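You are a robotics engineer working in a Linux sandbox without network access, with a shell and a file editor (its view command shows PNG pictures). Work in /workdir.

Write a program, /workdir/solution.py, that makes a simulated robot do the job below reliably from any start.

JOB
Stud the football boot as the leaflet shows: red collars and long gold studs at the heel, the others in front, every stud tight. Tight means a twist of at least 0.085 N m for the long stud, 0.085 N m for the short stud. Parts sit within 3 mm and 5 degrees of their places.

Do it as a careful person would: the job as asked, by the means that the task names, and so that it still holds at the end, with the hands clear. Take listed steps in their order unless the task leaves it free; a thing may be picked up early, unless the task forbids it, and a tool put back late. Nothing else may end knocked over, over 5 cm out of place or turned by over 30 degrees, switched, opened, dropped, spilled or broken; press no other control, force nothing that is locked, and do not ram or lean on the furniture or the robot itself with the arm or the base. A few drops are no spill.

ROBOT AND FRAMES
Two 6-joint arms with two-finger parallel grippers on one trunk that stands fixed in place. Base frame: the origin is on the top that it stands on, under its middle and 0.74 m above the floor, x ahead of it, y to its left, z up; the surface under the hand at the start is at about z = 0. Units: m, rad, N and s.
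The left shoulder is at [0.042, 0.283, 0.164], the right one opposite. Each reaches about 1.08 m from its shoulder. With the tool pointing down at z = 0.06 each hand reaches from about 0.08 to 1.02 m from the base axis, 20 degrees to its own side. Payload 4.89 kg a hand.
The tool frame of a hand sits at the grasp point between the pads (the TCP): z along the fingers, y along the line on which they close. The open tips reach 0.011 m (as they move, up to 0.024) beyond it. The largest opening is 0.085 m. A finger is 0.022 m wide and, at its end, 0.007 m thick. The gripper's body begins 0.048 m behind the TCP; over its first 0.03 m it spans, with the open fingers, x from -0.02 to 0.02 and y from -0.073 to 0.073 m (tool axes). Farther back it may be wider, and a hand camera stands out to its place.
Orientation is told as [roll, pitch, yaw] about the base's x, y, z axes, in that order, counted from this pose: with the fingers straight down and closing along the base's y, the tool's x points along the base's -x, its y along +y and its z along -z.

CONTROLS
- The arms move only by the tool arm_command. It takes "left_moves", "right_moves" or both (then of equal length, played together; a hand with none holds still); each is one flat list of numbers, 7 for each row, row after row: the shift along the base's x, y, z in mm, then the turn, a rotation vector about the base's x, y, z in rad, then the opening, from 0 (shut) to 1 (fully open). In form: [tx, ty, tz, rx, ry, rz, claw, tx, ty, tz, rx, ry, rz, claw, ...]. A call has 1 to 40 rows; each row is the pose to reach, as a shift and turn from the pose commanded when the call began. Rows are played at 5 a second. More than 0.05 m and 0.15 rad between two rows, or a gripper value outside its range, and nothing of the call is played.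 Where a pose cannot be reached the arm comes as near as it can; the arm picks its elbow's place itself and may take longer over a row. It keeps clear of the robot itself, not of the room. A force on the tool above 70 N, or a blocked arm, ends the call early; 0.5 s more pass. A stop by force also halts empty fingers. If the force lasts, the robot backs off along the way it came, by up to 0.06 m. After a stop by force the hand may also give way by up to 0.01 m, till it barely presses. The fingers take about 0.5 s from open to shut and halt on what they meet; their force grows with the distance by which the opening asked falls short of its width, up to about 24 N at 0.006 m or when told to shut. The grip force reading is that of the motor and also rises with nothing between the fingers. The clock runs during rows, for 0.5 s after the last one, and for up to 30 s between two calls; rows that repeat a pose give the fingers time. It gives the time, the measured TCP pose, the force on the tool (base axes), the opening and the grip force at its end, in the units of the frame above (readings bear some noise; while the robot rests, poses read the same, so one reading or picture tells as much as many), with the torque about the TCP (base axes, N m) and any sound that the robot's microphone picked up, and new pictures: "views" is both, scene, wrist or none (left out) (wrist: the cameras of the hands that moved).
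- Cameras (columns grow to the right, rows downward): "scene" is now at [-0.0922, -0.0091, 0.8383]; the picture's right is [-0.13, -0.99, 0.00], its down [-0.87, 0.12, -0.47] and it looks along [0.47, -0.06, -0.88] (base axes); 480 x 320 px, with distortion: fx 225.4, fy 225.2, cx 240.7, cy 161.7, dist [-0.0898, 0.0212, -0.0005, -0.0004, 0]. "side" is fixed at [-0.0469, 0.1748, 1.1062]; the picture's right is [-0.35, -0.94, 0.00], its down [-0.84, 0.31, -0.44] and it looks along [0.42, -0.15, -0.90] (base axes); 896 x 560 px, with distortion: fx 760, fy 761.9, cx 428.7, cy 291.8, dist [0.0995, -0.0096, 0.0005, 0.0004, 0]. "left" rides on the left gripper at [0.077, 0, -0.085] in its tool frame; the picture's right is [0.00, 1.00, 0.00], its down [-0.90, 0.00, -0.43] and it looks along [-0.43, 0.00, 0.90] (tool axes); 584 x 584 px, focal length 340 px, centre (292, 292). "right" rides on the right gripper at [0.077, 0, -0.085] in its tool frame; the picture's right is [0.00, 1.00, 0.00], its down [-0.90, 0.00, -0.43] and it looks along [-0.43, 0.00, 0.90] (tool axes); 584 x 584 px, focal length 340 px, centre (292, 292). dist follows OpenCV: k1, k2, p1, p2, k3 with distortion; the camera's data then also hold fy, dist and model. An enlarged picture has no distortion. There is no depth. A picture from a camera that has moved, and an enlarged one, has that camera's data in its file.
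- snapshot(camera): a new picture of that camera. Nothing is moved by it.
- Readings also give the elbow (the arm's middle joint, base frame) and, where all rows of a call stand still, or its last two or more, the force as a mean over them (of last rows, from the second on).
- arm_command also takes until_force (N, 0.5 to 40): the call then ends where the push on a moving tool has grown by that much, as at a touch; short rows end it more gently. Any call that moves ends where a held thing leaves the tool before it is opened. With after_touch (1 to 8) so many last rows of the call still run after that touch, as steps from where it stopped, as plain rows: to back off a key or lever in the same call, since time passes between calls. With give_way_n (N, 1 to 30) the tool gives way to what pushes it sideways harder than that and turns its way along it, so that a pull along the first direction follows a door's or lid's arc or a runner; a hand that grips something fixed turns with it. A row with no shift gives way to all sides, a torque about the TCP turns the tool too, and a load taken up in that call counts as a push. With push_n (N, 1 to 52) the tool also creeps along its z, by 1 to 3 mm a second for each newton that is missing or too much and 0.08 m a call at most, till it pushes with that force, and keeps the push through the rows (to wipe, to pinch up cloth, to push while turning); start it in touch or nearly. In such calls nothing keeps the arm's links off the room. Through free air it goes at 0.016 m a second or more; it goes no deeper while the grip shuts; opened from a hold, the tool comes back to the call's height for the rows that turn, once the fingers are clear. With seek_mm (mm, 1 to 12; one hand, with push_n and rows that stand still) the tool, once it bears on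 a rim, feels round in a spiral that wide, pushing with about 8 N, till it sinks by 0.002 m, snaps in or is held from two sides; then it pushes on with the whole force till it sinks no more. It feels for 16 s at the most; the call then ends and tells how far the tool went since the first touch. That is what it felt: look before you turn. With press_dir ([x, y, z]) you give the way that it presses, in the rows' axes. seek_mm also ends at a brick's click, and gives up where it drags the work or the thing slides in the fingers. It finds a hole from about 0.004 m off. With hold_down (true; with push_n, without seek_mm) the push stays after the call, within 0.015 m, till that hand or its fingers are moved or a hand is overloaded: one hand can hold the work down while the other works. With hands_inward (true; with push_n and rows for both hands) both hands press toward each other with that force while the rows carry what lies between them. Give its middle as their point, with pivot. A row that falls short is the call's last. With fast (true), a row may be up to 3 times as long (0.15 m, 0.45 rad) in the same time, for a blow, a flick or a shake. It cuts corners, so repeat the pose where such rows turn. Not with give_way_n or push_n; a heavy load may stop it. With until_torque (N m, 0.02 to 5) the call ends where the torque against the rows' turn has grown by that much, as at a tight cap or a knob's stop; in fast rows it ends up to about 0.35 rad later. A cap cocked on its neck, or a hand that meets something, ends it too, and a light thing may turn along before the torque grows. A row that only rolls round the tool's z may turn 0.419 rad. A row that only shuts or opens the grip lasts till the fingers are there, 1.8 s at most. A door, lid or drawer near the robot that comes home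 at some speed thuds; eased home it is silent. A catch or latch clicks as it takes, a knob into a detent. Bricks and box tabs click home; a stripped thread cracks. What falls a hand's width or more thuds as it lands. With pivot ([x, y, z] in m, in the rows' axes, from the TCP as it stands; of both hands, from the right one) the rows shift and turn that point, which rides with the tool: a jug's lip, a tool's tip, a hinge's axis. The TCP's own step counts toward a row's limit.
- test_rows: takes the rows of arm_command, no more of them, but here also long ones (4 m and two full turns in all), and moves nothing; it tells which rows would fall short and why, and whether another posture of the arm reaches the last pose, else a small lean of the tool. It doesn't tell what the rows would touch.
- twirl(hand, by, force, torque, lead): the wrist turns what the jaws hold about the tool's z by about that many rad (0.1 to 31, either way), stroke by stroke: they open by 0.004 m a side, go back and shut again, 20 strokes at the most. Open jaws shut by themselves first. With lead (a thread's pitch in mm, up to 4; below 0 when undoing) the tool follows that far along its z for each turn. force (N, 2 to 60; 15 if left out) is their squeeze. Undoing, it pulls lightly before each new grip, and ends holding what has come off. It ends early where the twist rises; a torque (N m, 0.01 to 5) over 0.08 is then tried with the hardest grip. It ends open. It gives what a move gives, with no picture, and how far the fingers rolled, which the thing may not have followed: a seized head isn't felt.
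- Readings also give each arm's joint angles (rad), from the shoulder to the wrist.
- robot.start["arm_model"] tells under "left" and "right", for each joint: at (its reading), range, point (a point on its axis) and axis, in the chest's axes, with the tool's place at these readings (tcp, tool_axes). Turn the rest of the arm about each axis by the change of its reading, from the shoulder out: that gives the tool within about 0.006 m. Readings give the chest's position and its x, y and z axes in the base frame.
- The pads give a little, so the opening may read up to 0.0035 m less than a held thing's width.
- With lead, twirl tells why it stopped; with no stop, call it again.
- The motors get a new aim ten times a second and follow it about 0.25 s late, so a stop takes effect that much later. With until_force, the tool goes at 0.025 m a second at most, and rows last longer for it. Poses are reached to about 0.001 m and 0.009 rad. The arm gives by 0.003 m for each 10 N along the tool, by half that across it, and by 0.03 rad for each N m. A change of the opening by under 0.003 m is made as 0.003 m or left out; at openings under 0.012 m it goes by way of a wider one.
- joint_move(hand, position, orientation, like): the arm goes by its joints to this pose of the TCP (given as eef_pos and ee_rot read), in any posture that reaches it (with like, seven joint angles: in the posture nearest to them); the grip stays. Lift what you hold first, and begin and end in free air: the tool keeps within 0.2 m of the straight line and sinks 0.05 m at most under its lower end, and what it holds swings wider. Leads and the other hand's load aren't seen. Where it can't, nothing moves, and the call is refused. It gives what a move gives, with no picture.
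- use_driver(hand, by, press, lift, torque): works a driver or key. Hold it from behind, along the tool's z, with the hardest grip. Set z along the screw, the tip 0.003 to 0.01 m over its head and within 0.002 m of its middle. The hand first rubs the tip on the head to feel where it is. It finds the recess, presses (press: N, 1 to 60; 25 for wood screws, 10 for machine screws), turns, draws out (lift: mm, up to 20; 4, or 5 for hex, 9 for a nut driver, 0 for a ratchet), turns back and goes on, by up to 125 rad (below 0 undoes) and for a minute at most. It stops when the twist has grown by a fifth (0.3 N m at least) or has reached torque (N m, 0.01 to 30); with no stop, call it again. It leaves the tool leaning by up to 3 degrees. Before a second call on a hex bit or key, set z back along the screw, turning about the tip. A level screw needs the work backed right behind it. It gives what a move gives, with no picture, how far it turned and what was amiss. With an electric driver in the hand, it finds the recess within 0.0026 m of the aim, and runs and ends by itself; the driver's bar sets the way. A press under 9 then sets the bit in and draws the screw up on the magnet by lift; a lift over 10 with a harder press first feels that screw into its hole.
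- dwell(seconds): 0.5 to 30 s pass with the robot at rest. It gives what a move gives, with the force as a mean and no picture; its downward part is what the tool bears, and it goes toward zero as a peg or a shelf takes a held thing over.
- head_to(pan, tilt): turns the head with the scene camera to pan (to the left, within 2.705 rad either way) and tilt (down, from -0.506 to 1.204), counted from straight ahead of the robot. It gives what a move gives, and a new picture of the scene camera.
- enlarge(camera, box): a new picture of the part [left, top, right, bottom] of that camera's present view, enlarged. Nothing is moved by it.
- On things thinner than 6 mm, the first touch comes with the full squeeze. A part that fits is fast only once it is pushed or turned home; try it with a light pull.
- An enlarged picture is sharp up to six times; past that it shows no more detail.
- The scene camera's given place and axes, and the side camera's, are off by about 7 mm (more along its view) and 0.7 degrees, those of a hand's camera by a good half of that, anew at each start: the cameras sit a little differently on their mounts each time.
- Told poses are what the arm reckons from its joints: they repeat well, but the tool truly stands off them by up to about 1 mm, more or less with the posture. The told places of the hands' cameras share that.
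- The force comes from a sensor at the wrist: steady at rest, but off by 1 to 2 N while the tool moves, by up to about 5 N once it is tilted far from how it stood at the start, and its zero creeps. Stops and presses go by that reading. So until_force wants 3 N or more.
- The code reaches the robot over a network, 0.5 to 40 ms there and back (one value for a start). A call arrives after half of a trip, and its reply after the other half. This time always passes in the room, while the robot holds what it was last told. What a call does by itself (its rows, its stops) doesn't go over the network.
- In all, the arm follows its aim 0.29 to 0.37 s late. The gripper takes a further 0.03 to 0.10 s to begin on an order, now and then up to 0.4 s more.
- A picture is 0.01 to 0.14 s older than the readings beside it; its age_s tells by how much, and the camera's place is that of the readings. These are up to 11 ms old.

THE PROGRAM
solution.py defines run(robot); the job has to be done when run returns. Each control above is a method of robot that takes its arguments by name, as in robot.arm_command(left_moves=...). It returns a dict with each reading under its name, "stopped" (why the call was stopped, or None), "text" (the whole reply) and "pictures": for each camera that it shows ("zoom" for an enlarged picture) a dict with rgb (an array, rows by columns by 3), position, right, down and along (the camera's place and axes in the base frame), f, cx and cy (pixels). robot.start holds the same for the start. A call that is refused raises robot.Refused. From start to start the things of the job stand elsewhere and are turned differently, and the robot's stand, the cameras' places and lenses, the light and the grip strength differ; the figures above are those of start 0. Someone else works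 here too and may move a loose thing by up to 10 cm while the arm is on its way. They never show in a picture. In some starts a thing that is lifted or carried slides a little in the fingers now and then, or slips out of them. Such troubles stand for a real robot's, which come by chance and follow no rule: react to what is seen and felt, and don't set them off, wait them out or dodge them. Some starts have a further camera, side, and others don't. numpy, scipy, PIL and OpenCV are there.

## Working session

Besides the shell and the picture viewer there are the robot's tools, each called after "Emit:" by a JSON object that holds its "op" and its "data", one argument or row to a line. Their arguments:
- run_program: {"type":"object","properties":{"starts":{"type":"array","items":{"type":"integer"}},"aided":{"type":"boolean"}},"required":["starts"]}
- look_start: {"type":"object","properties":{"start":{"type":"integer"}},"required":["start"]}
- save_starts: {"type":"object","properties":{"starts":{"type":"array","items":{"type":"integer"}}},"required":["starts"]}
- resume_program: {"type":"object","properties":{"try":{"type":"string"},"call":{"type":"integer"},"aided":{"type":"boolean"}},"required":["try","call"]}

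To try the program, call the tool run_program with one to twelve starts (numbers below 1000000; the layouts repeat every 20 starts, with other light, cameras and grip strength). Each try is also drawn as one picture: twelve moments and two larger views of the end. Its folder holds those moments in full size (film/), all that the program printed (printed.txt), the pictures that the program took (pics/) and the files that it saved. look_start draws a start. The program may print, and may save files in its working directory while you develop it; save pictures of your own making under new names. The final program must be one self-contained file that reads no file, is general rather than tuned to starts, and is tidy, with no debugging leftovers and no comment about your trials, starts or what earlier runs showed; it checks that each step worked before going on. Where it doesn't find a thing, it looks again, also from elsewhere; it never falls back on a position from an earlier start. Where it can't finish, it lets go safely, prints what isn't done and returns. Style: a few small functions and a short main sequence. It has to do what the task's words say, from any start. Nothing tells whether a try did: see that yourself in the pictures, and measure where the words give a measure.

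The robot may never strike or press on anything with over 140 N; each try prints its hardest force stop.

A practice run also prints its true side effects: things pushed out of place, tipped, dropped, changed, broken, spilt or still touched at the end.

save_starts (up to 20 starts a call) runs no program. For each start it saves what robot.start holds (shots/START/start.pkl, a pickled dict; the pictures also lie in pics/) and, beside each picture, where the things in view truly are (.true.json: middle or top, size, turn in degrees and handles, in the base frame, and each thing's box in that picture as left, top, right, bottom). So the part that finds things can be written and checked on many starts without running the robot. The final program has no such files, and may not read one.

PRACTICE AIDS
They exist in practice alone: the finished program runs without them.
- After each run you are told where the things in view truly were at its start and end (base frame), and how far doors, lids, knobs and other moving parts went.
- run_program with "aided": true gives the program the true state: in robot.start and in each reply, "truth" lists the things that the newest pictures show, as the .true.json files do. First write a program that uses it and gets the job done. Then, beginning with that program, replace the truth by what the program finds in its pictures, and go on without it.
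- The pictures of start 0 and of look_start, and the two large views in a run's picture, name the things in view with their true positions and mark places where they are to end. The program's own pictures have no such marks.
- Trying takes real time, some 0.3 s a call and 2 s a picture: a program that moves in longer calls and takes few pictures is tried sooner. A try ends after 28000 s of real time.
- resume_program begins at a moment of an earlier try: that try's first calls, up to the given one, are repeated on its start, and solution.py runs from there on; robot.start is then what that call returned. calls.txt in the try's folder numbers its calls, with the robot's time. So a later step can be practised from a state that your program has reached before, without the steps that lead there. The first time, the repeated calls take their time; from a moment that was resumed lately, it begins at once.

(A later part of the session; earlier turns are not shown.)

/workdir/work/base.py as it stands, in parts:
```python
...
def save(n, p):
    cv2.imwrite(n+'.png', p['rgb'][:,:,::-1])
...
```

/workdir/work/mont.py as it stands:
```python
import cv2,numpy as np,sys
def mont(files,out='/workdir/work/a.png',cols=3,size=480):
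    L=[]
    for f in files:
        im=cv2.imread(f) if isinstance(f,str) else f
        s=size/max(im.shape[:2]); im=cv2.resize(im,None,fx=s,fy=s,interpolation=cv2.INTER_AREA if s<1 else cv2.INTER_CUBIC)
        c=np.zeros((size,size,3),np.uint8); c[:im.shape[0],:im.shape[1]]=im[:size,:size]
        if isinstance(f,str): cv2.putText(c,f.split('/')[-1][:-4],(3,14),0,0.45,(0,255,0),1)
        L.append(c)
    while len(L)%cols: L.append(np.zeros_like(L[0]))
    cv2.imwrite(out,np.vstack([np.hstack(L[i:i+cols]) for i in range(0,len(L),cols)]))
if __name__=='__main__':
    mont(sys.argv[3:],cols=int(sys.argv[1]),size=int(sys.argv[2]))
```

View /workdir/runs/066_start73113/film.png

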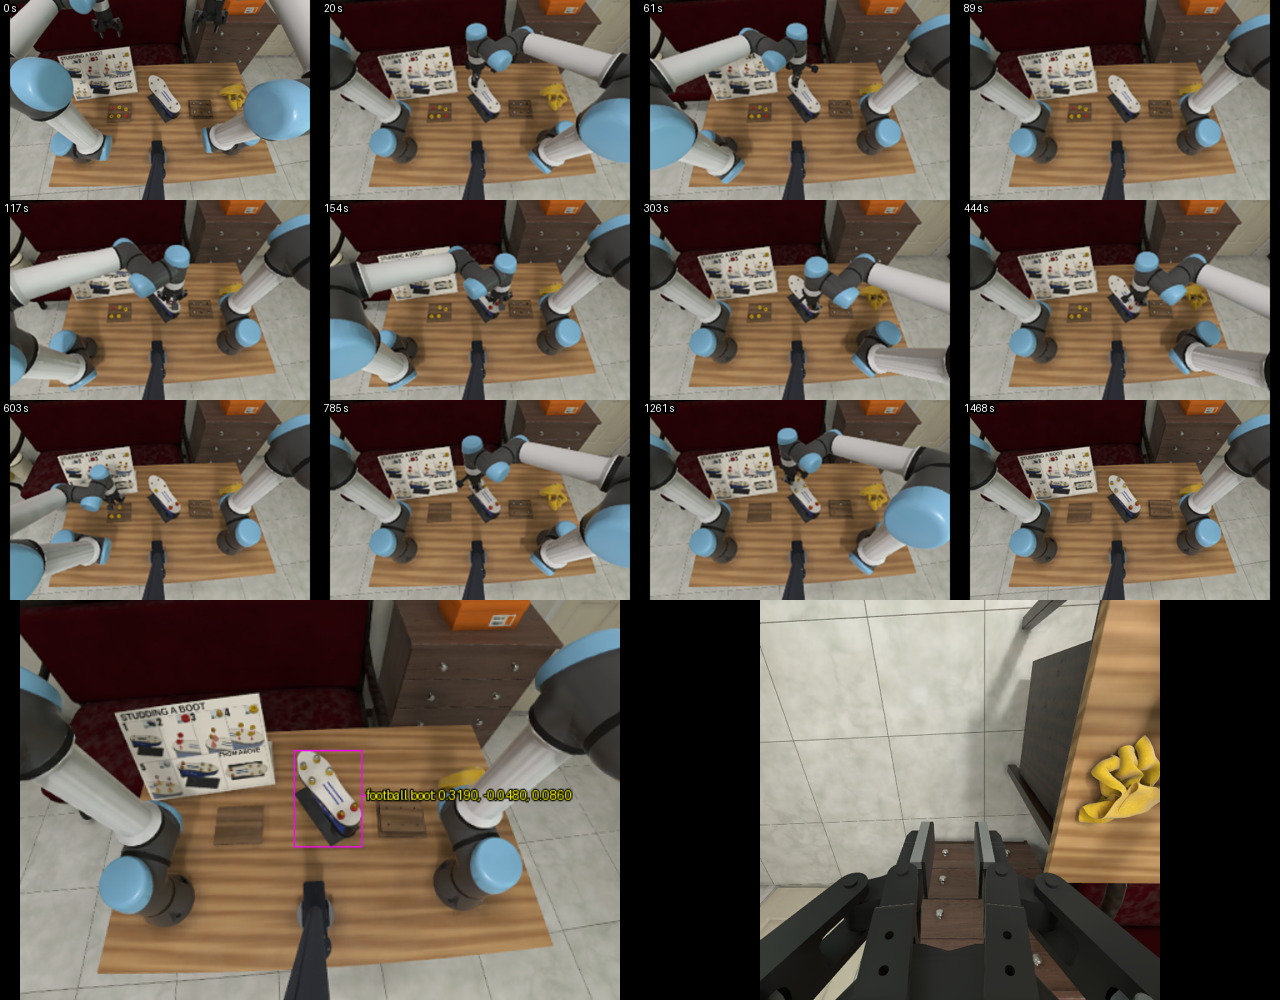

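```bash
cd /workdir; ls runs/066_start73113/film; tail -22 runs/066_start73113/calls.txt | tr '\n' ';'; echo; echo; tail -75 runs/066_start73110/calls.txt | awk 'NR>1{printf "%s:%s:%.1f ", $1, substr($4,1,5), $2-p} {p=$2}'; echo; ls runs/066_start73110/pics | grep png | tail -16 | tr '\n' ' '; ls runs/066_start73110/film
```

```text
00_0s.png
01_20s.png
02_61s.png
03_89s.png
04_117s.png
05_154s.png
06_303s.png
07_444s.png
08_603s.png
09_785s.png
10_1261s.png
11_1468s.png
414 1297.9 s arm_command;415 1299.3 s arm_command;416 1303.2 s arm_command;417 1304.8 s arm_command;418 1306.1 s arm_command;419 1307.1 s arm_command;420 1355.4 s twirl;421 1356.5 s arm_command;422 1405.7 s twirl;423 1406.8 s arm_command;424 1451.5 s twirl;425 1452.6 s arm_command;426 1453.8 s arm_command;427 1454.9 s arm_command;428 1456.0 s arm_command;429 1457.1 s arm_command;430 1458.2 s arm_command;431 1459.4 s arm_command;432 1460.7 s arm_command;433 1461.8 s arm_command;434 1464.5 s arm_command;435 1468.3 s arm_command;

406:arm_c:1.0 407:twirl:48.8 408:arm_c:1.1 409:twirl:48.9 410:arm_c:1.1 411:twirl:44.6 412:arm_c:1.1 413:arm_c:1.3 414:arm_c:1.0 415:arm_c:1.1 416:arm_c:1.1 417:arm_c:1.1 418:arm_c:1.1 419:arm_c:1.3 420:arm_c:2.4 421:snaps:0.0 422:enlar:0.2 423:test_:2.5 424:arm_c:2.0 425:arm_c:7.6 426:enlar:0.0 427:arm_c:3.4 428:arm_c:3.1 429:arm_c:1.0 430:arm_c:1.3 431:arm_c:1.3 432:arm_c:1.9 433:arm_c:2.1 434:arm_c:2.5 435:arm_c:3.1 436:arm_c:1.2 437:arm_c:1.1 438:arm_c:2.5 439:arm_c:2.9 440:arm_c:3.0 441:arm_c:1.1 442:arm_c:1.3 443:arm_c:1.3 444:arm_c:1.3 445:arm_c:4.1 446:arm_c:1.0 447:test_:0.1 448:arm_c:3.4 449:enlar:0.0 450:arm_c:1.4 451:arm_c:1.5 452:arm_c:2.7 453:arm_c:1.8 454:arm_c:1.3 455:arm_c:1.3 456:test_:0.0 457:arm_c:2.7 458:enlar:0.0 459:arm_c:1.3 460:arm_c:1.5 461:arm_c:2.7 462:arm_c:1.4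 463:arm_c:1.3 464:arm_c:2.1 465:twirl:40.6 466:arm_c:1.0 467:twirl:49.1 468:arm_c:1.0 469:twirl:48.7 470:arm_c:1.1 471:twirl:48.6 472:arm_c:1.1 473:twirl:48.9 474:arm_c:1.1 475:twirl:49.3 476:arm_c:1.3 477:arm_c:1.3 478:arm_c:3.4 479:arm_c:3.9 
365_zoom.png 389_right.png 390_zoom.png 394_zoom.png 398_zoom.png 405_zoom.png 428_right.png 429_zoom.png 433_zoom.png 437_zoom.png 444_zoom.png 467_right.png 468_zoom.png 472_zoom.png 496_zoom.png 505_zoom.png 00_0s.png
01_40s.png
02_67s.png
03_110s.png
04_145s.png
05_206s.png
06_369s.png
07_603s.png
08_750s.png
09_1193s.png
10_1470s.png
11_1680s.png
```

```bash
cd /workdir; P=runs/066_start73110/pics; python3 - <<'Q'
from PIL import Image
a=Image.open('/workdir/runs/066_start73113/film/11_1468s.png'); print(a.size)
w,h=a.size
a.crop((int(w*.42),int(h*.33),int(w*.62),int(h*.63))).resize((640,640),Image.LANCZOS).save('/workdir/work/c1.png')
a=Image.open('/workdir/runs/066_start73110/film/11_1680s.png')
a.save('/workdir/work/c2.png')
Q
python3 work/mont.py 3 420 work/c1.png $(ls runs/066_start73113/pics/*zoom.png | tail -1) $P/468_zoom.png $P/472_zoom.png $P/496_zoom.png $P/505_zoom.png
```

```text
(640, 400)
```

View /workdir/work/a.png

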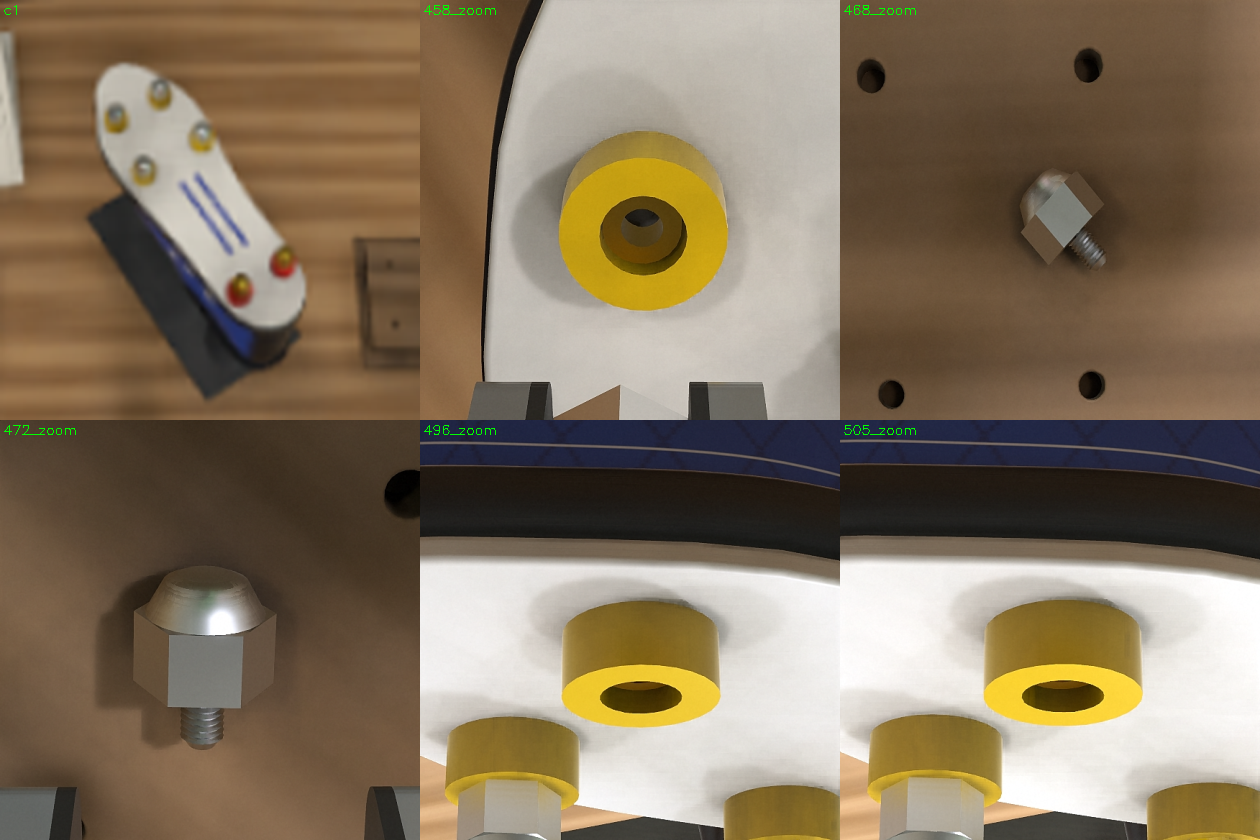

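```bash
cd /workdir; cmp solution.py work/s12.py && cmp solution.py runs/066_start73119/solution.py && echo "same as the version tried"; python3 -m py_compile solution.py && echo compiles; grep -n "open(\|truth\|pickle\|imwrite\|TODO" solution.py; grep -n "print(" solution.py; for d in runs/065_* runs/066_*; do [ -s $d/printed.txt ] && echo "$d: $(tr '\n' '|' < $d/printed.txt)"; done; rm -rf __pycache__
```

```text
same as the version tried
compiles
407:            print(f'{hand.side} camera: {why}')
661:            print(f'{kind.name} for socket {k + 1}: {why}')
677:        print(f'Not done: no part is fitted, since {why}.')
683:                print(f'Not done: the {kind.name} for socket {k + 1}.')
runs/065_start73102: red collar for socket 2: it is no longer where it was seen|
runs/065_start73103: yellow collar for socket 5: it is not between the fingers|
runs/065_start73105: red collar for socket 1: it is not between the fingers|
runs/065_start90507: yellow collar for socket 3: the fingers came down on something|
runs/066_start73110: short stud for socket 3: it slipped out|short stud for socket 6: its thread did not catch|Not done: the short stud for socket 6.|
runs/066_start73114: red collar for socket 2: it is not between the fingers|long stud for socket 1: it slipped out|
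runs/066_start73116: red collar for socket 1: it is no longer where it was seen|
```

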